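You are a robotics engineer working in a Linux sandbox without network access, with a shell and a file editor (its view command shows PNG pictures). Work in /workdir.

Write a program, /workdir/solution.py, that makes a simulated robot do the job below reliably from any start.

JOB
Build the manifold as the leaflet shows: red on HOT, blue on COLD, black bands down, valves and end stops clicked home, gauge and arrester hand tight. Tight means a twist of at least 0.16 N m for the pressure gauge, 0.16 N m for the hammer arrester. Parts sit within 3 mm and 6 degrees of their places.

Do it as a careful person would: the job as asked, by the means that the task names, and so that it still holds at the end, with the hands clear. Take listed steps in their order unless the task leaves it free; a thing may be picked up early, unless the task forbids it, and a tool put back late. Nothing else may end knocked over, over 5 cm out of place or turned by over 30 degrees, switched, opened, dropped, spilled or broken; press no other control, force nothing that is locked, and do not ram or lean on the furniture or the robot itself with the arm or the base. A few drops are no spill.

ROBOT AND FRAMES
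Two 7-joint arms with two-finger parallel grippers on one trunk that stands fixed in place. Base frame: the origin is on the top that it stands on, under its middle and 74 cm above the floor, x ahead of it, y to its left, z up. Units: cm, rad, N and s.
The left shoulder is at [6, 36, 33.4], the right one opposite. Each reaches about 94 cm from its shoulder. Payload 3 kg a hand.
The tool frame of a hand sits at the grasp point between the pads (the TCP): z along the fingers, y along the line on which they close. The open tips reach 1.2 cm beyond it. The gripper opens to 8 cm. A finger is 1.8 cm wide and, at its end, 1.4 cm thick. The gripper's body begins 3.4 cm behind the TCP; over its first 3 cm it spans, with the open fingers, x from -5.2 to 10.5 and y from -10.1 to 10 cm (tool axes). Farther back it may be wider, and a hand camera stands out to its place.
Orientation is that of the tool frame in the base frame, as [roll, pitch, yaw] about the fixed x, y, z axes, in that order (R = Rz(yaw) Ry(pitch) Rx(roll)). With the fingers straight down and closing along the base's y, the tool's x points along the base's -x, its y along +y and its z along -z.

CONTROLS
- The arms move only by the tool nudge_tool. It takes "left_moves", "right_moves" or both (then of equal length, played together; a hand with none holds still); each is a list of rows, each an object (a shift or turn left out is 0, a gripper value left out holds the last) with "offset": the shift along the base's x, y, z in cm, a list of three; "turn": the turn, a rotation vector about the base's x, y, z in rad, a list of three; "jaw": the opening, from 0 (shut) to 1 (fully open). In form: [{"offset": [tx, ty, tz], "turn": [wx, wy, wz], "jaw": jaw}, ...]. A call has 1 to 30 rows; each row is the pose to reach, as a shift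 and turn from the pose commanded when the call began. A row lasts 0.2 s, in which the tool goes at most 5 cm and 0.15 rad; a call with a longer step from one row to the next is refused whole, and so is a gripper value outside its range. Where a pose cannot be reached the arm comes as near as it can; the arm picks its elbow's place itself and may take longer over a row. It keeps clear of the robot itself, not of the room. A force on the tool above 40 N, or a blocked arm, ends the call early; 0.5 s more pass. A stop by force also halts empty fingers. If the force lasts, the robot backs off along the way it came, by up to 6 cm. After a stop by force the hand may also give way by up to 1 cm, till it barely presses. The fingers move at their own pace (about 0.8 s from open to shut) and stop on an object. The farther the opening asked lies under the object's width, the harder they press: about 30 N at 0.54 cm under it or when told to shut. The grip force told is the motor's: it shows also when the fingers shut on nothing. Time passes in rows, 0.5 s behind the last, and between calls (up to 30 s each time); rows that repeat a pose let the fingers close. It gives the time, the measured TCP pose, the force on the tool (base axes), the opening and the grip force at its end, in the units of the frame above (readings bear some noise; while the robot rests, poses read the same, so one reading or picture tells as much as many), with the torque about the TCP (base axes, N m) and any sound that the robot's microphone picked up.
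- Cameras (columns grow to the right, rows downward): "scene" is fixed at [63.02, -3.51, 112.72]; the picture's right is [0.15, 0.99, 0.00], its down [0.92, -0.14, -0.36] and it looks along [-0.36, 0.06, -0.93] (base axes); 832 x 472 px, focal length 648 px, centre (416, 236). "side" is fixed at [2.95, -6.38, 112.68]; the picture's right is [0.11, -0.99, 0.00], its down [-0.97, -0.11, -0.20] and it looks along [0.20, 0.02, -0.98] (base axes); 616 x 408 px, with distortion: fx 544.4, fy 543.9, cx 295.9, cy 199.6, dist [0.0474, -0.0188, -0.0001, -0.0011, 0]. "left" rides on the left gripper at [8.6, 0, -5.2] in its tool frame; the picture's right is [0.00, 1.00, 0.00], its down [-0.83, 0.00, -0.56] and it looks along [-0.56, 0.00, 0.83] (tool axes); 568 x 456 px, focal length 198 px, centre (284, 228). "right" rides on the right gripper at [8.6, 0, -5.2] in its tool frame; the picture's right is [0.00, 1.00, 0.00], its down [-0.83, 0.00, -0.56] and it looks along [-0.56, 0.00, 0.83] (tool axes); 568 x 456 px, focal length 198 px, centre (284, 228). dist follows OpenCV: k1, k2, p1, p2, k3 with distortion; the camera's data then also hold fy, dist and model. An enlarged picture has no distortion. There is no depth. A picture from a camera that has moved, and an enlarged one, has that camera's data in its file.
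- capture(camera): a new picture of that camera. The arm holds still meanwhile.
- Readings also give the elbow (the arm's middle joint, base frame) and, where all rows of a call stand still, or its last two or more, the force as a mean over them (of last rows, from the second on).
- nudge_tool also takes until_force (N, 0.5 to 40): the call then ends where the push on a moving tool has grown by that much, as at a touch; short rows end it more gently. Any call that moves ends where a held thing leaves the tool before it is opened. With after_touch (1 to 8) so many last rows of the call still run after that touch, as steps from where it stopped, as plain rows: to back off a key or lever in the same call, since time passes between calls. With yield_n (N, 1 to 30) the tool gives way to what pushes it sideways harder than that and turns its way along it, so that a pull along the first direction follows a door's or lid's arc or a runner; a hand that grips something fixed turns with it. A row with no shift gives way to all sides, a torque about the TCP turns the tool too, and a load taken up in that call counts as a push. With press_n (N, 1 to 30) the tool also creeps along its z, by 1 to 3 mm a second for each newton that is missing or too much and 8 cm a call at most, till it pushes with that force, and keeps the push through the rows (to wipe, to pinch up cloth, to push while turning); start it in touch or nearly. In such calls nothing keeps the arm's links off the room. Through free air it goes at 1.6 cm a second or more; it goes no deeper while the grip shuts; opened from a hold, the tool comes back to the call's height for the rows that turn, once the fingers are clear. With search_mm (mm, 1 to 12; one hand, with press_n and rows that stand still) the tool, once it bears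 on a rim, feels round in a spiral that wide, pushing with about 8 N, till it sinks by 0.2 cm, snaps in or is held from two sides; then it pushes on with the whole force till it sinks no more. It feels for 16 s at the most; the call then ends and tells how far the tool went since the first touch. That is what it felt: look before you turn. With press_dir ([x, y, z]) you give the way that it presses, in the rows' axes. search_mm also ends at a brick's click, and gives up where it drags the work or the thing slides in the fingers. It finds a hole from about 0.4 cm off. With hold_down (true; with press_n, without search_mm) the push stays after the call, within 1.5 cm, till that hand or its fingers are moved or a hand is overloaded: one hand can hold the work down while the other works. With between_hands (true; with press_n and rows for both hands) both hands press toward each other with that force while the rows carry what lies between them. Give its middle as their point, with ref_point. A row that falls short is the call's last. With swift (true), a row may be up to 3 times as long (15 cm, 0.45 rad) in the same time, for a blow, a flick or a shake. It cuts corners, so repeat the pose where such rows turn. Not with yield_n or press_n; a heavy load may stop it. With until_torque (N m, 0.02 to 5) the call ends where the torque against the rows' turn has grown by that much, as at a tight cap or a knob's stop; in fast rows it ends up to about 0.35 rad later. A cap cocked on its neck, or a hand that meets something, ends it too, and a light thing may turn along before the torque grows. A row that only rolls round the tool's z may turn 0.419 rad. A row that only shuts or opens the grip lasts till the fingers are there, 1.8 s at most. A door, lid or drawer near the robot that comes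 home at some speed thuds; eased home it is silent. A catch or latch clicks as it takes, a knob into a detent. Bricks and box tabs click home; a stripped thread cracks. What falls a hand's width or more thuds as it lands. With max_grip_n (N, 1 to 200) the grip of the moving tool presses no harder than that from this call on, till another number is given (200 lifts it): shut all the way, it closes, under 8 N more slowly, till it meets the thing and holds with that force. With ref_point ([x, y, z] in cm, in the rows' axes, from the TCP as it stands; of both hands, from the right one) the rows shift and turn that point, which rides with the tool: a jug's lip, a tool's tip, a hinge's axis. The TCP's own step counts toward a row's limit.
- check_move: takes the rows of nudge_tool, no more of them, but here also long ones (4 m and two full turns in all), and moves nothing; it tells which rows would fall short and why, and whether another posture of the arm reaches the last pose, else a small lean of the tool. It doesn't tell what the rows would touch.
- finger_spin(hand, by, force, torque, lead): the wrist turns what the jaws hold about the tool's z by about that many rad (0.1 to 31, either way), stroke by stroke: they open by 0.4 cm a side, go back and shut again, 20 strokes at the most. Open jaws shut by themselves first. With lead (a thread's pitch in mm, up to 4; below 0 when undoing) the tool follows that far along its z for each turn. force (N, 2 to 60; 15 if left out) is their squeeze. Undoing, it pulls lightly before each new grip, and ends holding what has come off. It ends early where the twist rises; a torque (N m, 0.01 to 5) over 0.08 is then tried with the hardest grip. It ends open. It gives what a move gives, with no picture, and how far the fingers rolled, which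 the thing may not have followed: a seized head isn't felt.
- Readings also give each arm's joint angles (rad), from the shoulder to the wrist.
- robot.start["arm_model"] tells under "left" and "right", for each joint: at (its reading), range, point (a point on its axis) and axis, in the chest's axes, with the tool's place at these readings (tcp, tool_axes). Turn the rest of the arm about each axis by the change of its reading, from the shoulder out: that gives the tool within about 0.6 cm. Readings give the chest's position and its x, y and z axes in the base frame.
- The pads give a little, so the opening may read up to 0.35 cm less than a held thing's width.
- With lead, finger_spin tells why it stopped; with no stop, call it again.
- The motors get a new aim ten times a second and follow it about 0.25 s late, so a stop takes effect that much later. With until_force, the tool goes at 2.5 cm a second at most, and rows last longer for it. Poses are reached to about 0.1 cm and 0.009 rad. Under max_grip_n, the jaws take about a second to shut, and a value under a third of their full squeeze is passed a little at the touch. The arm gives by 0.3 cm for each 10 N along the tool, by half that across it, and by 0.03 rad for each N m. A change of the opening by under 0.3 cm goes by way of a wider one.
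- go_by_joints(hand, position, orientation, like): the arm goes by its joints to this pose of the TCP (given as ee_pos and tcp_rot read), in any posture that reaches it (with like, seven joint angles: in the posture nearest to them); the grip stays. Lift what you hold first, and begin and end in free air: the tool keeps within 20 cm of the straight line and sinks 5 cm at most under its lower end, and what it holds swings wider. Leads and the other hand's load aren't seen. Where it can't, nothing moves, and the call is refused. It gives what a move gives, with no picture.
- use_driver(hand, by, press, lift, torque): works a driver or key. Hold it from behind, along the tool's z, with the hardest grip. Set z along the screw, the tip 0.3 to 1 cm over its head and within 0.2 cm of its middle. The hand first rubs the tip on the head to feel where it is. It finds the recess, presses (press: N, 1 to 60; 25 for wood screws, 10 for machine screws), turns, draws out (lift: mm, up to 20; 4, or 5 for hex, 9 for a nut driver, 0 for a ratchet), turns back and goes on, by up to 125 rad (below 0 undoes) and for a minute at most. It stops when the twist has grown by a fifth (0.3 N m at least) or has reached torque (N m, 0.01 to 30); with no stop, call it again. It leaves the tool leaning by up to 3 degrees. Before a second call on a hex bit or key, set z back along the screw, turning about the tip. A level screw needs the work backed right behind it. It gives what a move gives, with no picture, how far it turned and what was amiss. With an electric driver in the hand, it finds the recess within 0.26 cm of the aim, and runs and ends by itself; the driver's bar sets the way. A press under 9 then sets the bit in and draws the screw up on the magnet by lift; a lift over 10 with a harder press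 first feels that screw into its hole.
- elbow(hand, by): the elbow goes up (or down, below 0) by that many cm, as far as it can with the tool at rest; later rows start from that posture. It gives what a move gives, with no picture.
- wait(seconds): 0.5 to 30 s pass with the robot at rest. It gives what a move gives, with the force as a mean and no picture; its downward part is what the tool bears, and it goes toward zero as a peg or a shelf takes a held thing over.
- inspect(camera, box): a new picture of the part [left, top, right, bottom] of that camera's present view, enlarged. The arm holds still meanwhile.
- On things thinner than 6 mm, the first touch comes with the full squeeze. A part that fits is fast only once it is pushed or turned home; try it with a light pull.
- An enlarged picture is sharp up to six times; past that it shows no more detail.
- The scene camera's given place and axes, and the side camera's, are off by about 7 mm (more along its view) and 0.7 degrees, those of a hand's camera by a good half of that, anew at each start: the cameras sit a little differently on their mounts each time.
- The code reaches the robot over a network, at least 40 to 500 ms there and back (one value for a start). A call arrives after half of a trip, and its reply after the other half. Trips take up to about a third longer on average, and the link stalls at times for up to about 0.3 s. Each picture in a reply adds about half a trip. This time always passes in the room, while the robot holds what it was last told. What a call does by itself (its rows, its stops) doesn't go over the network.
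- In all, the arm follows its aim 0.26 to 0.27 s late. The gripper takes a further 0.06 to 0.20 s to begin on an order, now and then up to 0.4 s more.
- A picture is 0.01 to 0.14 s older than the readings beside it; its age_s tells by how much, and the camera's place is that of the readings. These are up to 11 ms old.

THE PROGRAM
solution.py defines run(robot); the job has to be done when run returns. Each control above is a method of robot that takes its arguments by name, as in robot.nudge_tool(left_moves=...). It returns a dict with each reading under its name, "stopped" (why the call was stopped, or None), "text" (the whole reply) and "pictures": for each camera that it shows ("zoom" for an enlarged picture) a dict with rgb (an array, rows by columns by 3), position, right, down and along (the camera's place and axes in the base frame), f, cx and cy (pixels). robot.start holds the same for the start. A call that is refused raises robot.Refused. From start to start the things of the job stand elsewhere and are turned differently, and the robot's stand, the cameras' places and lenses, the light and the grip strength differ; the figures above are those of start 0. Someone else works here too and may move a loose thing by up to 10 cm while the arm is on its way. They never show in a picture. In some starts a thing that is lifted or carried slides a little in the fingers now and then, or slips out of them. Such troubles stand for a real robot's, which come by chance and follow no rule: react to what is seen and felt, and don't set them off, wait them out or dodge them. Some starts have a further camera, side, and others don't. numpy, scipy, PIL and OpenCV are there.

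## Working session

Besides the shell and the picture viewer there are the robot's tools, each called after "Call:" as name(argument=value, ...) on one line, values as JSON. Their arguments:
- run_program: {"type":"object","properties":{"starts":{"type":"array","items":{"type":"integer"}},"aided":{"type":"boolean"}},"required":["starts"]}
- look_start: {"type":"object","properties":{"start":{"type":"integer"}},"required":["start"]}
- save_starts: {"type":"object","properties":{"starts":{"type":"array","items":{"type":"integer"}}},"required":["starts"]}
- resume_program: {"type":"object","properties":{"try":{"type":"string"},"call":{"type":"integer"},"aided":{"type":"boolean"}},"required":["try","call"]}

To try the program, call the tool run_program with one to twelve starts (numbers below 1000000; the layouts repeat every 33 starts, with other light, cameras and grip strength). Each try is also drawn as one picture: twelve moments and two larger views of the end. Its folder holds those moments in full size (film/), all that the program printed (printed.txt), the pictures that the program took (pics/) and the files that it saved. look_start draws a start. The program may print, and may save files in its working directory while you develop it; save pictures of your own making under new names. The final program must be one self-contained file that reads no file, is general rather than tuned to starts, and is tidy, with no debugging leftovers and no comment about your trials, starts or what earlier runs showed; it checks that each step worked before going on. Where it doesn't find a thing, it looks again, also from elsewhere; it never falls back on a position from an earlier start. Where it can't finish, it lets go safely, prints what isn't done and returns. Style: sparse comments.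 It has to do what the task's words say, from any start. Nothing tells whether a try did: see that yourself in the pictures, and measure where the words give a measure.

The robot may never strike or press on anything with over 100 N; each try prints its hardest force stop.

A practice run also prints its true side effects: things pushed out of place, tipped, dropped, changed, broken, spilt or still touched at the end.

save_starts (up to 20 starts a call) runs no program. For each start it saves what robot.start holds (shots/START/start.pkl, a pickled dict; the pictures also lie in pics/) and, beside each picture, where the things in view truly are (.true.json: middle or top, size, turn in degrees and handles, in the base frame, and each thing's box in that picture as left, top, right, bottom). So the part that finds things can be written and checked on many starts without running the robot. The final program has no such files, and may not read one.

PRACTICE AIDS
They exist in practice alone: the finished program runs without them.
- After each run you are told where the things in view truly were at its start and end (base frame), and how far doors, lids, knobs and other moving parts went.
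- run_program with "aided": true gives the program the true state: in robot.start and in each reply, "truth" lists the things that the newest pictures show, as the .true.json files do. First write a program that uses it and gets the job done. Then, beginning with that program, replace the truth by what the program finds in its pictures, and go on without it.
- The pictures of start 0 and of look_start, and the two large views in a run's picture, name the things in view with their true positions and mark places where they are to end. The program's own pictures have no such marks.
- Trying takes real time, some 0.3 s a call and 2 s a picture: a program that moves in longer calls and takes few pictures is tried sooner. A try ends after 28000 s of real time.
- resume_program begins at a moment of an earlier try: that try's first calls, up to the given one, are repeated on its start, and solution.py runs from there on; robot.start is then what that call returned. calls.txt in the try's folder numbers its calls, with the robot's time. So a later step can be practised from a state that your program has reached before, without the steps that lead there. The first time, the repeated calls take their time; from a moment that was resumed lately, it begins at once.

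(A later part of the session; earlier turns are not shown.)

Call:
run_program(starts=[8,15,16,12,25,27], aided=true)

```text
start 8: the program ran to its end; ended at 343 s after 272 calls; force stops 0; side effects: none; picture: runs/038_start8/film.png
truly, at the start (base frame, cm): red riser pipe middle [50.0, -34.5, 4.8], turned -90.0 degrees; blue riser pipe middle [50.0, -27.5, 4.8], turned -90.0 degrees; blue riser pipe middle [50.0, -20.5, 4.8], turned -90.0 degrees; red riser pipe middle [42.5, -34.5, 4.8], turned -90.0 degrees; blue riser pipe middle [42.5, -27.5, 4.8], turned -90.0 degrees; red riser pipe middle [42.5, -20.5, 4.8], turned -90.0 degrees; red stop valve middle [28.5, 39.0, 3.9], turned -90.0 degrees; blue stop valve middle [28.5, 32.0, 3.9], turned -90.0 degrees; blue stop valve middle [28.5, 25.0, 3.9], turned -90.0 degrees; red stop valve middle [34.7, 39.9, 3.9], turned 117.0 degrees; blue stop valve middle [37.8, 32.8, 3.9], turned -32.0 degrees; red stop valve middle [36.0, 25.0, 3.9], turned -90.0 degrees; push-fit end stop middle [11.8, -15.8, 1.3], turned -87.0 degrees; push-fit end stop middle [29.6, -30.4, 2.2], turned -166.0 degrees; push-fit end stop middle [18.4, -30.7, 1.3], turned 109.0 degrees; push-fit end stop middle [34.0, -20.5, 2.2], turned -90.0 degrees
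truly, at the end (base frame, cm): red riser pipe middle [50.0, -34.5, 4.8], turned -90.0 degrees; blue riser pipe middle [50.0, -27.5, 4.8], turned -90.0 degrees; blue riser pipe middle [50.0, -20.5, 4.8], turned -90.0 degrees; red riser pipe middle [42.5, -34.5, 4.8], turned -90.0 degrees; blue riser pipe middle [42.5, -27.5, 4.8], turned -90.0 degrees; red riser pipe middle [42.5, -20.5, 4.8], turned -90.0 degrees; red stop valve middle [41.8, -8.4, 10.7], turned -100.0 degrees; blue stop valve middle [28.5, 32.0, 3.9], turned -90.0 degrees; blue stop valve middle [28.5, 25.0, 3.9], turned -90.0 degrees; red stop valve middle [41.8, -1.6, 10.7], turned -80.0 degrees; blue stop valve middle [37.8, 32.8, 3.9], turned -32.0 degrees; red stop valve middle [41.8, 5.4, 10.7], turned -77.0 degrees; push-fit end stop middle [11.8, -15.8, 1.3], turned -87.0 degrees; push-fit end stop middle [29.6, -30.4, 2.2], turned -166.0 degrees; push-fit end stop middle [18.4, -30.7, 1.3], turned 109.0 degrees; push-fit end stop middle [34.0, -20.5, 2.2], turned -90.0 degrees
Traceback (most recent call last):
  File "solution.py", line 1869, in run
    try: _run(_Count(robot))
         ~~~~^^^^^^^^^^^^^^^
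  File "solution.py", line 1781, in run
    stage()
    ~~~~~^^
  File "solution.py", line 1744, in build
    self.persist(lambda _: self.inspect(step), step[0])
    ~~~~~~~~~~~~^^^^^^^^^^^^^^^^^^^^^^^^^^^^^^^^^^^^^^^
  File "solution.py", line 1681, in persist
    if not action(seat):
           ~~~~~~^^^^^^
  File "solution.py", line 1744, in <lambda>
    self.persist(lambda _: self.inspect(step), step[0])
                           ~~~~~~~~~~~~^^^^^^
  File "solution.py", line 1802, in g
    r = f(self, *a, **k)
  File "solution.py", line 1454, in inspect
    self.track(views)
    ~~~~~~~~~~^^^^^^^
  File "solution.py", line 1801, in g
    if before: before(self, *a, **k)
               ~~~~~~^^^^^^^^^^^^^^^
  File "solution.py", line 1853, in <lambda>
    _wrap(Job, 'track', before=lambda s, *a: _S.update(g=s.seats[3].goal), after=lambda s, r, *a: np.linalg.norm(s.seats[3].goal.p - _S['g'].p) > .04 and log('  track', _f(s.seats[3].goal.p - _S['g'].p), '%.4f' % (bearing(-s.seats[3].goal.R[:, 0]) - s.board.yaw)))
                                                         ~~~~~~~^^^
IndexError: list index out of range

start 15: the program ran to its end; ended at 392 s after 264 calls; force stops 0; side effects: none; picture: runs/038_start15/film.png
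truly, at the start (base frame, cm): red riser pipe middle [45.0, -34.5, 4.8], turned -90.0 degrees; blue riser pipe middle [45.0, -27.5, 4.8], turned -90.0 degrees; blue riser pipe middle [45.0, -20.5, 4.8], turned -90.0 degrees; red riser pipe middle [37.5, -34.5, 4.8], turned -90.0 degrees; blue riser pipe middle [37.5, -27.5, 4.8], turned -90.0 degrees; red riser pipe middle [37.5, -20.5, 4.8], turned -90.0 degrees; red stop valve middle [23.5, 39.0, 3.9], turned -90.0 degrees; blue stop valve middle [23.5, 32.0, 3.9], turned -90.0 degrees; blue stop valve middle [23.5, 25.0, 3.9], turned -90.0 degrees; red stop valve middle [33.1, 38.9, 3.9], turned -170.0 degrees; blue stop valve middle [31.0, 32.0, 3.9], turned -90.0 degrees; red stop valve middle [31.0, 25.0, 3.9], turned -90.0 degrees; push-fit end stop middle [21.9, -17.4, 2.2], turned -77.0 degrees; push-fit end stop middle [23.8, -28.4, 2.2], turned -75.0 degrees; push-fit end stop middle [24.5, -41.4, 2.2], turned 167.0 degrees; push-fit end stop middle [45.1, -16.9, 2.2], turned 95.0 degrees
truly, at the end (base frame, cm): red riser pipe middle [45.0, -34.5, 4.8], turned -90.0 degrees; blue riser pipe middle [45.0, -27.5, 4.8], turned -90.0 degrees; blue riser pipe middle [45.0, -20.5, 4.8], turned -90.0 degrees; red riser pipe middle [37.5, -34.5, 4.8], turned -90.0 degrees; blue riser pipe middle [37.5, -27.5, 4.8], turned -90.0 degrees; red riser pipe middle [37.5, -20.5, 4.8], turned -90.0 degrees; red stop valve middle [36.8, -8.4, 10.7], turned -100.0 degrees; blue stop valve middle [23.5, 32.0, 3.9], turned -90.0 degrees; blue stop valve middle [23.5, 25.0, 3.9], turned -90.0 degrees; red stop valve middle [36.8, -1.6, 10.7], turned -78.0 degrees; blue stop valve middle [31.0, 32.0, 3.9], turned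 -90.0 degrees; red stop valve middle [36.8, 5.4, 10.7], turned -79.0 degrees; push-fit end stop middle [21.9, -17.4, 2.2], turned -77.0 degrees; push-fit end stop middle [23.8, -28.4, 2.2], turned -75.0 degrees; push-fit end stop middle [24.5, -41.4, 2.2], turned 167.0 degrees; push-fit end stop middle [45.1, -16.9, 2.2], turned 95.0 degrees
Traceback (most recent call last):
  File "solution.py", line 1869, in run
    try: _run(_Count(robot))
         ~~~~^^^^^^^^^^^^^^^
  File "solution.py", line 1781, in run
    stage()
    ~~~~~^^
  File "solution.py", line 1744, in build
    self.persist(lambda _: self.inspect(step), step[0])
    ~~~~~~~~~~~~^^^^^^^^^^^^^^^^^^^^^^^^^^^^^^^^^^^^^^^
  File "solution.py", line 1681, in persist
    if not action(seat):
           ~~~~~~^^^^^^
  File "solution.py", line 1744, in <lambda>
    self.persist(lambda _: self.inspect(step), step[0])
                           ~~~~~~~~~~~~^^^^^^
  File "solution.py", line 1802, in g
    r = f(self, *a, **k)
  File "solution.py", line 1454, in inspect
    self.track(views)
    ~~~~~~~~~~^^^^^^^
  File "solution.py", line 1801, in g
    if before: before(self, *a, **k)
               ~~~~~~^^^^^^^^^^^^^^^
  File "solution.py", line 1853, in <lambda>
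    _wrap(Job, 'track', before=lambda s, *a: _S.update(g=s.seats[3].goal), after=lambda s, r, *a: np.linalg.norm(s.seats[3].goal.p - _S['g'].p) > .04 and log('  track', _f(s.seats[3].goal.p - _S['g'].p), '%.4f' % (bearing(-s.seats[3].goal.R[:, 0]) - s.board.yaw)))
                                                         ~~~~~~~^^^
IndexError: list index out of range

start 16: the program ran to its end; ended at 361 s after 261 calls; force stops 0; side effects: none; picture: runs/038_start16/film.png
truly, at the start (base frame, cm): red riser pipe middle [50.0, -39.5, 4.8], turned -90.0 degrees; blue riser pipe middle [50.0, -32.5, 4.8], turned -90.0 degrees; blue riser pipe middle [50.0, -25.5, 4.8], turned -90.0 degrees; red riser pipe middle [42.5, -39.5, 4.8], turned -90.0 degrees; blue riser pipe middle [42.5, -32.5, 4.8], turned -90.0 degrees; red riser pipe middle [42.5, -25.5, 4.8], turned -90.0 degrees; red stop valve middle [28.5, 34.0, 3.9], turned -90.0 degrees; blue stop valve middle [28.5, 27.0, 3.9], turned -90.0 degrees; blue stop valve middle [28.5, 20.0, 3.9], turned -90.0 degrees; red stop valve middle [38.6, 34.5, 3.9], turned 159.0 degrees; blue stop valve middle [36.0, 27.0, 3.9], turned -90.0 degrees; red stop valve middle [36.0, 20.0, 3.9], turned -90.0 degrees; push-fit end stop middle [27.5, -25.5, 2.2], turned -90.0 degrees; push-fit end stop middle [27.5, -32.5, 2.2], turned -90.0 degrees; push-fit end stop middle [22.3, -35.9, 2.2], turned -70.0 degrees; push-fit end stop middle [38.2, -25.8, 2.2], turned -90.0 degrees
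truly, at the end (base frame, cm): red riser pipe middle [50.0, -39.5, 4.8], turned -90.0 degrees; blue riser pipe middle [50.0, -32.5, 4.8], turned -90.0 degrees; blue riser pipe middle [50.0, -25.5, 4.8], turned -90.0 degrees; red riser pipe middle [42.5, -39.5, 4.8], turned -90.0 degrees; blue riser pipe middle [42.5, -32.5, 4.8], turned -90.0 degrees; red riser pipe middle [42.5, -25.5, 4.8], turned -90.0 degrees; red stop valve middle [41.8, -13.4, 10.7], turned -101.0 degrees; blue stop valve middle [28.5, 27.0, 3.9], turned -90.0 degrees; blue stop valve middle [28.5, 20.0, 3.9], turned -90.0 degrees; red stop valve middle [41.8, -6.6, 10.7], turned -78.0 degrees; blue stop valve middle [36.0, 27.0, 3.9], turned -90.0 degrees; red stop valve middle [41.8, 0.4, 10.7], turned -78.0 degrees; push-fit end stop middle [27.5, -25.5, 2.2], turned -90.0 degrees; push-fit end stop middle [27.5, -32.5, 2.2], turned -90.0 degrees; push-fit end stop middle [22.3, -35.9, 2.2], turned -70.0 degrees; push-fit end stop middle [38.2, -25.8, 2.2], turned -90.0 degrees
Traceback (most recent call last):
  File "solution.py", line 1869, in run
    try: _run(_Count(robot))
         ~~~~^^^^^^^^^^^^^^^
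  File "solution.py", line 1781, in run
    stage()
    ~~~~~^^
  File "solution.py", line 1744, in build
    self.persist(lambda _: self.inspect(step), step[0])
    ~~~~~~~~~~~~^^^^^^^^^^^^^^^^^^^^^^^^^^^^^^^^^^^^^^^
  File "solution.py", line 1681, in persist
    if not action(seat):
           ~~~~~~^^^^^^
  File "solution.py", line 1744, in <lambda>
    self.persist(lambda _: self.inspect(step), step[0])
                           ~~~~~~~~~~~~^^^^^^
  File "solution.py", line 1802, in g
    r = f(self, *a, **k)
  File "solution.py", line 1454, in inspect
    self.track(views)
    ~~~~~~~~~~^^^^^^^
  File "solution.py", line 1801, in g
    if before: before(self, *a, **k)
               ~~~~~~^^^^^^^^^^^^^^^
  File "solution.py", line 1853, in <lambda>
    _wrap(Job, 'track', before=lambda s, *a: _S.update(g=s.seats[3].goal), after=lambda s, r, *a: np.linalg.norm(s.seats[3].goal.p - _S['g'].p) > .04 and log('  track', _f(s.seats[3].goal.p - _S['g'].p), '%.4f' % (bearing(-s.seats[3].goal.R[:, 0]) - s.board.yaw)))
                                                         ~~~~~~~^^^
IndexError: list index out of range

start 12: the program ran to its end; ended at 408 s after 304 calls; force stops 0; side effects: none; picture: runs/038_start12/film.png
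truly, at the start (base frame, cm): red riser pipe middle [50.0, -39.5, 4.8], turned -90.0 degrees; blue riser pipe middle [50.0, -32.5, 4.8], turned -90.0 degrees; blue riser pipe middle [50.0, -25.5, 4.8], turned -90.0 degrees; red riser pipe middle [42.5, -39.5, 4.8], turned -90.0 degrees; blue riser pipe middle [42.5, -32.5, 4.8], turned -90.0 degrees; red riser pipe middle [42.5, -25.5, 4.8], turned -90.0 degrees; red stop valve middle [25.3, 33.5, 3.9], turned 4.0 degrees; blue stop valve middle [28.3, 26.1, 3.9], turned 82.0 degrees; blue stop valve middle [28.5, 20.0, 3.9], turned -90.0 degrees; red stop valve middle [36.0, 34.0, 3.9], turned -90.0 degrees; blue stop valve middle [35.2, 25.9, 3.9], turned -51.0 degrees; red stop valve middle [37.9, 18.8, 3.9], turned 139.0 degrees; push-fit end stop middle [27.5, -25.5, 2.2], turned -90.0 degrees; push-fit end stop middle [27.5, -32.5, 2.2], turned -90.0 degrees; push-fit end stop middle [17.1, -43.0, 1.3], turned -72.0 degrees; push-fit end stop middle [35.1, -22.5, 2.2], turned 21.0 degrees
truly, at the end (base frame, cm): red riser pipe middle [50.0, -39.5, 4.8], turned -90.0 degrees; blue riser pipe middle [50.0, -32.5, 4.8], turned -90.0 degrees; blue riser pipe middle [50.0, -25.5, 4.8], turned -90.0 degrees; red riser pipe middle [42.5, -39.5, 4.8], turned -90.0 degrees; blue riser pipe middle [42.5, -32.5, 4.8], turned -90.0 degrees; red riser pipe middle [42.5, -25.5, 4.8], turned -90.0 degrees; red stop valve middle [41.8, -13.4, 10.8], turned -102.0 degrees; blue stop valve middle [28.3, 26.1, 3.9], turned 82.0 degrees; blue stop valve middle [28.5, 20.0, 3.9], turned -90.0 degrees; red stop valve middle [41.8, -6.6, 10.7], turned -79.0 degrees; blue stop valve middle [35.2, 25.9, 3.9], turned -51.0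 degrees; red stop valve middle [41.8, 0.4, 10.8], turned -79.0 degrees; push-fit end stop middle [27.5, -25.5, 2.2], turned -90.0 degrees; push-fit end stop middle [27.5, -32.5, 2.2], turned -90.0 degrees; push-fit end stop middle [17.1, -43.0, 1.3], turned -72.0 degrees; push-fit end stop middle [35.1, -22.5, 2.2], turned 21.0 degrees
valve 1 on HOT: the valve slipped out of the fingers
Traceback (most recent call last):
  File "solution.py", line 1869, in run
    try: _run(_Count(robot))
         ~~~~^^^^^^^^^^^^^^^
  File "solution.py", line 1781, in run
    stage()
    ~~~~~^^
  File "solution.py", line 1744, in build
    self.persist(lambda _: self.inspect(step), step[0])
    ~~~~~~~~~~~~^^^^^^^^^^^^^^^^^^^^^^^^^^^^^^^^^^^^^^^
  File "solution.py", line 1681, in persist
    if not action(seat):
           ~~~~~~^^^^^^
  File "solution.py", line 1744, in <lambda>
    self.persist(lambda _: self.inspect(step), step[0])
                           ~~~~~~~~~~~~^^^^^^
  File "solution.py", line 1802, in g
    r = f(self, *a, **k)
  File "solution.py", line 1454, in inspect
    self.track(views)
    ~~~~~~~~~~^^^^^^^
  File "solution.py", line 1801, in g
    if before: before(self, *a, **k)
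               ~~~~~~^^^^^^^^^^^^^^^
  File "solution.py", line 1853, in <lambda>
    _wrap(Job, 'track', before=lambda s, *a: _S.update(g=s.seats[3].goal), after=lambda s, r, *a: np.linalg.norm(s.seats[3].goal.p - _S['g'].p) > .04 and log('  track', _f(s.seats[3].goal.p - _S['g'].p), '%.4f' % (bearing(-s.seats[3].goal.R[:, 0]) - s.board.yaw)))
                                                         ~~~~~~~^^^
IndexError: list index out of range

start 25: the program ran to its end; ended at 393 s after 272 calls; force stops 0; side effects: none; picture: runs/038_start25/film.png
truly, at the start (base frame, cm): red riser pipe middle [50.0, -34.5, 4.8], turned -90.0 degrees; blue riser pipe middle [50.0, -27.5, 4.8], turned -90.0 degrees; blue riser pipe middle [50.0, -20.5, 4.8], turned -90.0 degrees; red riser pipe middle [42.5, -34.5, 4.8], turned -90.0 degrees; blue riser pipe middle [42.5, -27.5, 4.8], turned -90.0 degrees; red riser pipe middle [42.5, -20.5, 4.8], turned -90.0 degrees; red stop valve middle [28.5, 39.0, 3.9], turned -90.0 degrees; blue stop valve middle [28.5, 32.0, 3.9], turned -90.0 degrees; blue stop valve middle [28.5, 25.0, 3.9], turned -90.0 degrees; red stop valve middle [36.0, 39.0, 3.9], turned -90.0 degrees; blue stop valve middle [36.0, 32.0, 3.9], turned -90.0 degrees; red stop valve middle [36.0, 25.0, 3.9], turned -90.0 degrees; push-fit end stop middle [29.9, -22.4, 2.2], turned -127.0 degrees; push-fit end stop middle [22.6, -26.7, 2.2], turned 68.0 degrees; push-fit end stop middle [24.6, -43.2, 1.3], turned 8.0 degrees; push-fit end stop middle [37.3, -19.3, 2.2], turned 87.0 degrees
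truly, at the end (base frame, cm): red riser pipe middle [50.0, -34.5, 4.8], turned -90.0 degrees; blue riser pipe middle [50.0, -27.5, 4.8], turned -90.0 degrees; blue riser pipe middle [50.0, -20.5, 4.8], turned -90.0 degrees; red riser pipe middle [42.5, -34.5, 4.8], turned -90.0 degrees; blue riser pipe middle [42.5, -27.5, 4.8], turned -90.0 degrees; red riser pipe middle [42.5, -20.5, 4.8], turned -90.0 degrees; red stop valve middle [41.8, -8.4, 10.7], turned -100.0 degrees; blue stop valve middle [28.5, 32.0, 3.9], turned -90.0 degrees; blue stop valve middle [28.5, 25.0, 3.9], turned -90.0 degrees; red stop valve middle [41.8, -1.6, 10.7], turned -80.0 degrees; blue stop valve middle [36.0, 32.0, 3.9], turned -90.0 degrees; red stop valve middle [41.8, 5.4, 10.7], turned -79.0 degrees; push-fit end stop middle [29.9, -22.4, 2.2], turned -127.0 degrees; push-fit end stop middle [22.6, -26.7, 2.2], turned 68.0 degrees; push-fit end stop middle [24.6, -43.2, 1.3], turned 8.0 degrees; push-fit end stop middle [37.3, -19.3, 2.2], turned 87.0 degrees
Traceback (most recent call last):
  File "solution.py", line 1869, in run
    try: _run(_Count(robot))
         ~~~~^^^^^^^^^^^^^^^
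  File "solution.py", line 1781, in run
    stage()
    ~~~~~^^
  File "solution.py", line 1744, in build
    self.persist(lambda _: self.inspect(step), step[0])
    ~~~~~~~~~~~~^^^^^^^^^^^^^^^^^^^^^^^^^^^^^^^^^^^^^^^
  File "solution.py", line 1681, in persist
    if not action(seat):
           ~~~~~~^^^^^^
  File "solution.py", line 1744, in <lambda>
    self.persist(lambda _: self.inspect(step), step[0])
                           ~~~~~~~~~~~~^^^^^^
  File "solution.py", line 1802, in g
    r = f(self, *a, **k)
  File "solution.py", line 1454, in inspect
    self.track(views)
    ~~~~~~~~~~^^^^^^^
  File "solution.py", line 1801, in g
    if before: before(self, *a, **k)
               ~~~~~~^^^^^^^^^^^^^^^
  File "solution.py", line 1853, in <lambda>
    _wrap(Job, 'track', before=lambda s, *a: _S.update(g=s.seats[3].goal), after=lambda s, r, *a: np.linalg.norm(s.seats[3].goal.p - _S['g'].p) > .04 and log('  track', _f(s.seats[3].goal.p - _S['g'].p), '%.4f' % (bearing(-s.seats[3].goal.R[:, 0]) - s.board.yaw)))
                                                         ~~~~~~~^^^
IndexError: list index out of range

start 27: the program ran to its end; ended at 377 s after 275 calls; force stops 0; side effects: none; picture: runs/038_start27/film.png
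truly, at the start (base frame, cm): red riser pipe middle [50.0, -34.5, 4.8], turned -90.0 degrees; blue riser pipe middle [50.0, -27.5, 4.8], turned -90.0 degrees; blue riser pipe middle [50.0, -20.5, 4.8], turned -90.0 degrees; red riser pipe middle [42.5, -34.5, 4.8], turned -90.0 degrees; blue riser pipe middle [42.5, -27.5, 4.8], turned -90.0 degrees; red riser pipe middle [42.5, -20.5, 4.8], turned -90.0 degrees; red stop valve middle [28.5, 39.0, 3.9], turned -90.0 degrees; blue stop valve middle [28.5, 32.0, 3.9], turned -90.0 degrees; blue stop valve middle [28.5, 25.0, 3.9], turned -90.0 degrees; red stop valve middle [40.0, 38.8, 3.9], turned -31.0 degrees; blue stop valve middle [35.9, 30.8, 3.9], turned -158.0 degrees; red stop valve middle [37.8, 24.3, 3.9], turned -176.0 degrees; push-fit end stop middle [21.8, -14.8, 2.2], turned 157.0 degrees; push-fit end stop middle [24.6, -26.4, 2.2], turned 27.0 degrees; push-fit end stop middle [21.7, -37.3, 2.2], turned 147.0 degrees; push-fit end stop middle [36.0, -17.1, 2.2], turned 169.0 degrees
truly, at the end (base frame, cm): red riser pipe middle [50.0, -34.5, 4.8], turned -90.0 degrees; blue riser pipe middle [50.0, -27.5, 4.8], turned -90.0 degrees; blue riser pipe middle [50.0, -20.5, 4.8], turned -90.0 degrees; red riser pipe middle [42.5, -34.5, 4.8], turned -90.0 degrees; blue riser pipe middle [42.5, -27.5, 4.8], turned -90.0 degrees; red riser pipe middle [42.5, -20.5, 4.8], turned -90.0 degrees; red stop valve middle [41.8, -8.4, 10.8], turned -101.0 degrees; blue stop valve middle [28.5, 32.0, 3.9], turned -90.0 degrees; blue stop valve middle [28.5, 25.0, 3.9], turned -90.0 degrees; red stop valve middle [41.8, 5.4, 10.8], turned -80.0 degrees; blue stop valve middle [35.9, 30.8, 3.9], turned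 -158.0 degrees; red stop valve middle [41.8, -1.5, 10.7], turned -87.0 degrees; push-fit end stop middle [21.8, -14.8, 2.2], turned 157.0 degrees; push-fit end stop middle [24.6, -26.4, 2.2], turned 27.0 degrees; push-fit end stop middle [21.7, -37.3, 2.2], turned 147.0 degrees; push-fit end stop middle [36.0, -17.1, 2.2], turned 169.0 degrees
Traceback (most recent call last):
  File "solution.py", line 1869, in run
    try: _run(_Count(robot))
         ~~~~^^^^^^^^^^^^^^^
  File "solution.py", line 1781, in run
    stage()
    ~~~~~^^
  File "solution.py", line 1744, in build
    self.persist(lambda _: self.inspect(step), step[0])
    ~~~~~~~~~~~~^^^^^^^^^^^^^^^^^^^^^^^^^^^^^^^^^^^^^^^
  File "solution.py", line 1681, in persist
    if not action(seat):
           ~~~~~~^^^^^^
  File "solution.py", line 1744, in <lambda>
    self.persist(lambda _: self.inspect(step), step[0])
                           ~~~~~~~~~~~~^^^^^^
  File "solution.py", line 1802, in g
    r = f(self, *a, **k)
  File "solution.py", line 1454, in inspect
    self.track(views)
    ~~~~~~~~~~^^^^^^^
  File "solution.py", line 1801, in g
    if before: before(self, *a, **k)
               ~~~~~~^^^^^^^^^^^^^^^
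  File "solution.py", line 1853, in <lambda>
    _wrap(Job, 'track', before=lambda s, *a: _S.update(g=s.seats[3].goal), after=lambda s, r, *a: np.linalg.norm(s.seats[3].goal.p - _S['g'].p) > .04 and log('  track', _f(s.seats[3].goal.p - _S['g'].p), '%.4f' % (bearing(-s.seats[3].goal.R[:, 0]) - s.board.yaw)))
                                                         ~~~~~~~^^^
IndexError: list index out of range
```

```bash
cd /workdir; cat /tmp/d1.txt | tail -5; for s in 8 15 16 12 25 27; do echo == $s; grep -h -E "STRAIGHTEN|inspect|PRINT|stopped|track" runs/038_start$s/log.txt | cut -c1-150; done
```

```text
   arr(56.4,36.1,1.4 ax 0.3,-1.0,-0.0) l 19.6 (-1.31, 0.05) -1.5,0.0,-0.1 mg 9.00 -> put 26.5,-20.0,2.3 0.9,-0.5,-0.0 (-0.52, 0.05)
   arr(26.5,-20.0,2.3 ax 0.9,-0.5,-0.0) r 13.0 (-0.52, 0.65) -1.9,-0.0,-0.9 mg 7.36 -> in arrester on HOT (2.67, -0.92)
   end(14.2,-21.7,1.1 ax -1.0,-0.0,0.0) r 28.7 (0.03, 0.7) 0.0,-0.0,1.0 mg 0.01 -> put 60.6,-33.9,1.1 1.0,-0.3,-0.0 (2.88, 0.35)
   end(60.6,-33.9,1.1 ax 1.0,-0.3,-0.0) r 6.7 (-0.26, 0.8) -0.3,-0.0,0.4 mg 9.00 -> in end stop 3 on COLD (2.36, -0.77)
037_start18 ok 407 calls 40 s
== 8
[272 343] PRINT Traceback (most recent call last):
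    self.persist(lambda _: self.inspect(step), step[0])
    self.persist(lambda _: self.inspect(step), step[0])
  File "solution.py", line 1454, in inspect
    self.track(views)
    _wrap(Job, 'track', before=lambda s, *a: _S.update(g=s.seats[3].goal), after=lambda s, r, *a: np.linalg.norm(s.seats[3].goal.p - _S['g'].p) > .04 
== 15
[175 261]   stopped: stopped in row 3 (left hand): the held thing left the tool; the commanded pose is now the measured one
[264 392] PRINT Traceback (most recent call last):
    self.persist(lambda _: self.inspect(step), step[0])
    self.persist(lambda _: self.inspect(step), step[0])
  File "solution.py", line 1454, in inspect
    self.track(views)
    _wrap(Job, 'track', before=lambda s, *a: _S.update(g=s.seats[3].goal), after=lambda s, r, *a: np.linalg.norm(s.seats[3].goal.p - _S['g'].p) > .04 
== 16
[212 295]   stopped: stopped in row 3 (left hand): the held thing left the tool; the commanded pose is now the measured one
[261 361] PRINT Traceback (most recent call last):
    self.persist(lambda _: self.inspect(step), step[0])
    self.persist(lambda _: self.inspect(step), step[0])
  File "solution.py", line 1454, in inspect
    self.track(views)
    _wrap(Job, 'track', before=lambda s, *a: _S.update(g=s.seats[3].goal), after=lambda s, r, *a: np.linalg.norm(s.seats[3].goal.p - _S['g'].p) > .04 
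== 12
[133 177]   stopped: stopped in row 3 (left hand): the held thing left the tool; the commanded pose is now the measured one
[133 177] PRINT valve 1 on HOT: the valve slipped out of the fingers
[304 408] PRINT Traceback (most recent call last):
    self.persist(lambda _: self.inspect(step), step[0])
    self.persist(lambda _: self.inspect(step), step[0])
  File "solution.py", line 1454, in inspect
    self.track(views)
    _wrap(Job, 'track', before=lambda s, *a: _S.update(g=s.seats[3].goal), after=lambda s, r, *a: np.linalg.norm(s.seats[3].goal.p - _S['g'].p) > .04 
== 25
[272 392] PRINT Traceback (most recent call last):
    self.persist(lambda _: self.inspect(step), step[0])
    self.persist(lambda _: self.inspect(step), step[0])
  File "solution.py", line 1454, in inspect
    self.track(views)
    _wrap(Job, 'track', before=lambda s, *a: _S.update(g=s.seats[3].goal), after=lambda s, r, *a: np.linalg.norm(s.seats[3].goal.p - _S['g'].p) > .04 
== 27
[125 175]   stopped: stopped in row 3 (left hand): the held thing left the tool; the commanded pose is now the measured one
[275 376] PRINT Traceback (most recent call last):
    self.persist(lambda _: self.inspect(step), step[0])
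    self.persist(lambda _: self.inspect(step), step[0])
  File "solution.py", line 1454, in inspect
    self.track(views)
    _wrap(Job, 'track', before=lambda s, *a: _S.update(g=s.seats[3].goal), after=lambda s, r, *a: np.linalg.norm(s.seats[3].goal.p - _S['g'].p) > .04 
```

```bash
cd /workdir; ls; wc -l src/*; cat dev/hook.py; cat dev/x_valve.py; cat mk.sh
```

```text
alltrue.py
dev
mk.sh
pics
runs
sh.py
shots
solution.py
src
src_033
src_037
start0
tools_sheet.py
v
   67 src/a_head.py
  127 src/b_view.py
  407 src/c_parts.py
  138 src/d_board.py
  271 src/e_arm.py
  192 src/f_plan.py
  583 src/g_job.py
 1785 total


# ---- dev hooks
import time as _t, pickle as _pk, traceback as _tb
np.set_printoptions(precision=2, suppress=True, linewidth=200)
_S = dict(clock=0, t0=_t.time(), views=[], job=None, n=0)
def _f(v): return ','.join('%.2f' % x for x in np.ravel(v))
def _yl(R): return 'y%.2f l%.2f' % (wrap(bearing(R[:, 1]) - np.pi / 2), np.arcsin(R[2, 0]))
import builtins as _b
def log(*a):
    with open('log.txt', 'a') as f: _b.print('[%d %.0f]' % (_S['n'], _S['clock']), *a, file=f)
def print(*a): log('PRINT', *a); _b.print(*[str(x)[:200] if 'Traceback' not in str(x) else x for x in a])
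def _wrap(cls, name, before=None, after=None):
    f = getattr(cls, name)
    def g(self, *a, **k):
        if before: before(self, *a, **k)
        r = f(self, *a, **k)
        if after: after(self, r, *a, **k)
        return r
    setattr(cls, name, g)
def _read(self, r, reply):
    _S['clock'] = reply['clock']
    if self.stopped and 'as was asked' not in self.stopped and 'force on the tool changed' not in self.stopped: log('  stopped:', self.stopped[:150])
    if reply.get('heard') and reply['heard'] != 'snap': log('  heard', reply['heard'])
    for k in reply:
        if 'short' in k or 'reach' in k: log('  ', k[:20], str(reply[k])[:160], _f(self.joints), _f(self.p), _yl(self.R), 'roll %.2f' % self.posture(self.p, self.R)[1])
_wrap(Arm, 'read', after=_read)
_wrap(Arm, 'follow', after=lambda s, r, legs, opening=None: (abs(s.joints[2]) > .8 or abs(s.joints[4]) > 1.5 ) and log('  joints', s.name, _f(s.joints), _f(s.p), _yl(s.R), 'roll %.2f' % s.posture(s.p, s.R)[1]))
_wrap(Arm, 'can_follow', after=lambda s, r, poses: r or log('  cannot follow', s.name, _f(poses[-1][0]), _yl(poses[-1][1]), 'roll %.2f' % s.posture(*poses[-1])[1], _S['why'], _f(s.joints)))
def _look(self, v, point=None, half=None):
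    _S['views'].append(dict(hand=self.name, p=v.p, R=v.R, width=self.width, jpg=cv2.imencode('.jpg', v.rgb, [1, 97])[1], f=v.f, cx=v.centre[0], cy=v.centre[1], n=_S['n'], point=point, half=half, notes=[]))
    v.k = len(_S['views']) - 1
_wrap(Arm, 'look', after=_look)
def _pp(p): return (p.shape.name, p.p, p.R, p.colour, p.match)
def _d(p): return '%s%s(%s%s m%.2f)' % ({None: '', RED: 'r', BLUE: 'b'}[p.colour], p.shape.name[:3], _f(p.p), '' if p.R[2, 2] > .9995 else ' ax ' + _f(p.R[:, 2]), p.match)
def _search(self, r, views, centre, radius):
    log('search', _f(centre), radius, 'views', views[0].k if views else None, len(views), [sum(p.shape is s for p in self.loose) for s in SHAPES],
        *[_d(p) for p in self.loose if np.linalg.norm((p.middle - centre)[:2]) < radius and (radius < 30 or p.match < .55 or not p.upright)], 'missing', [s.name for s in self.missing()])
_wrap(Job, 'search', after=_search)
_wrap(Job, 'find_jig', after=lambda s, r: log('board', _f(s.board.p), '%.4f' % s.board.yaw, *[_f(a.camera.error * [1, 1, 1, 100, 100, 100]) for a in s.arms]))
_wrap(Job, 'take_hold', before=lambda s, g: log('GRASP', g.arm.name, _d(g.part), _yl(g.R), 'cost %.1f open %.1f' % (g.cost, g.opening)),
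      after=lambda s, r, g: log('  held', _d(s.arm.held), 'w', s.arm.width))
def _confirm(self, r, part, views):
    _S['views'][views[-1].k]['notes'].append(('confirm', _pp(r)))
    if _S.get('v', 1) > 1 or r.match < .6 or np.linalg.norm(r.middle - part.middle) > .2: log('  confirm v%d' % views[-1].k, _f(r.middle - part.middle), 'm%.2f' % r.match)
_wrap(Job, 'confirm', after=_confirm)
def _ch(self, r):
    a = self.arm; _S['views'][-1]['notes'].append(('hold', _pp(a.held.carried(a.p, a.R)), _pp(_S['h'].carried(a.p, a.R))))
    log('  hold v%d' % (len(_S['views']) - 1), r, 'd', _f(a.held.p - _S['h'].p), _f(np.degrees(rotvec(a.held.R @ _S['h'].R.T))), 'm%.2f' % a.held.match, _yl(a.R))
_wrap(Job, 'check_hold', before=lambda s: _S.update(h=s.arm.held), after=_ch)
def _foot(s, seat): return _f(s.arm.held.carried(s.arm.p, s.arm.R).p - seat.goal.p)
_wrap(Job, 'insert', after=lambda s, r, seat: log('  insert', seat.name, r, _foot(s, seat)))
_wrap(Arm, 'lower', after=lambda s, r, *a: r or log('  touch', _f(s.load.p), 'F', _f(s.force - s.zero)))
_wrap(Arm, 'is_caught', before=lambda s, *a: _S.update(z=_f(s.load.p) + ' F ' + _f(s.force - s.zero)), after=lambda s, r, *a: log('  caught', r, _S['z'], _f(_S['F'][-2])))
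_wrap(Arm, 'unload', before=lambda s: _S.update(u=_f(s.force - s.zero)))
_S['F'] = []
_wrap(Job, 'set_down', before=lambda s, seat: log('set_down'), after=lambda s, r, seat: log('  put', _d(s.loose[-1]), _yl(s.arm.R)))
_wrap(Job, 'press_home', after=lambda s, r, seat: (r and 'snap' in s.arm.heard) or log('  press_home', r, _S['u'], _foot(s, seat)))
_wrap(Job, 'tighten', after=lambda s, r: log('  tight', r, _f(s.arm.p), _f(_S['M'][-12:])))
_S['M'] = []
_wrap(Arm, 'move', before=lambda s, *a, **k: 'search_mm' in k and log('  SEARCH', _f(s.load.p), _f(s.force)), after=lambda s, r, *a, **k: (_S['M'].append(s.moment[2]), _S['F'].append(s.force - s.zero)))
def _insp(self, r, seats):
    for s in seats:
        if s.part: _S['views'][-1]['notes'].append(('seat', _pp(s.part)))
        log('inspect v%d' % (len(_S['views']) - 1), s.name, s.fast, s.part and ('d ' + _f(s.part.middle - s.goal.middle) + ' r ' + _f(np.degrees(rotvec(s.part.R @ s.goal.R.T))) + ' m%.2f' % s.part.match),
            *['| T %s y%d t%d' % (_f(np.array(t['centre']) - s.goal.middle - .5 * s.goal.R[:, 0] * (s.goal.shape is VALVE)), t['yaw'], t['tilt']) for t in _S.get('truth', []) if 'centre' in t and np.linalg.norm(t['centre'] - s.goal.middle) < 1.5])
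_wrap(Job, 'inspect', after=_insp)
_wrap(Job, 'track', before=lambda s, *a: _S.update(g=s.seats[3].goal), after=lambda s, r, *a: np.linalg.norm(s.seats[3].goal.p - _S['g'].p) > .04 and log('  track', _f(s.seats[3].goal.p - _S['g'].p), '%.4f' % (bearing(-s.seats[3].goal.R[:, 0]) - s.board.yaw)))
_wrap(Arm, 'unwind', before=lambda s: log('  unwind', s.name, _f(s.joints)), after=lambda s, r: log('   ->', _f(s.joints)))
_wrap(Job, 'bring_out', before=lambda s, seat: _S.setdefault('first', [_pp(p) for p in s.loose]))
_wrap(Job, '__init__', after=lambda s, r, robot: _S.update(job=s))
class _Count:
    def __init__(s, r): s.r = r; s.start = r.start; s.Refused = r.Refused
    def __getattr__(s, k):
        def g(**kw):
            _S['n'] += 1
            o = getattr(s.r, k)(**kw)
            if o.get('truth'): _S['truth'] = o['truth']
            if k == 'check_move': _S['why'] = [str(v)[:110] for k, v in o.items() if 'short' in k]
            return o
        return g
_run = run
def run(robot):
    try: _run(_Count(robot))
    except Exception: print(_tb.format_exc())
    j = _S['job']
    _pk.dump(dict(views=_S['views'], cams={a.name: (a.camera.error, a.camera.wood) for a in j.arms}, board=j.board and (j.board.p, j.board.yaw), fixed=j.fixed, loose=[_pp(p) for p in j.loose], first=_S.get('first')), open('views.pkl', 'wb'))
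    log('end')

_ls = leaflet_steps
def leaflet_steps(board):
    st = _ls(board); return [st[1]]
_ins = Job.insert
def _insert(self, seat):
    g = seat.goal; seat.goal = replace(g, R=turn(UP * (.19 if '2' in seat.name or '1' in seat.name else -.19)) @ g.R)
    t = Job.track; Job.track = lambda *a: None
    try: return _ins(self, seat)
    finally: seat.goal = g; Job.track = t
Job.insert = _insert
Job.bring_out = lambda s, seat: False
_wrap(Arm, 'move', after=lambda s, r, *a, **k: k.get('until_force') == 25 and log('  STRAIGHTEN', r, s.stopped[:60], 'F', _f(s.force), 'M', _f(s.moment), _yl(s.R)))
#!/bin/sh
cd /workdir; cat src/[a-y]_*.py dev/hook.py "$@" > solution.py; python3 -c "import solution" 
```

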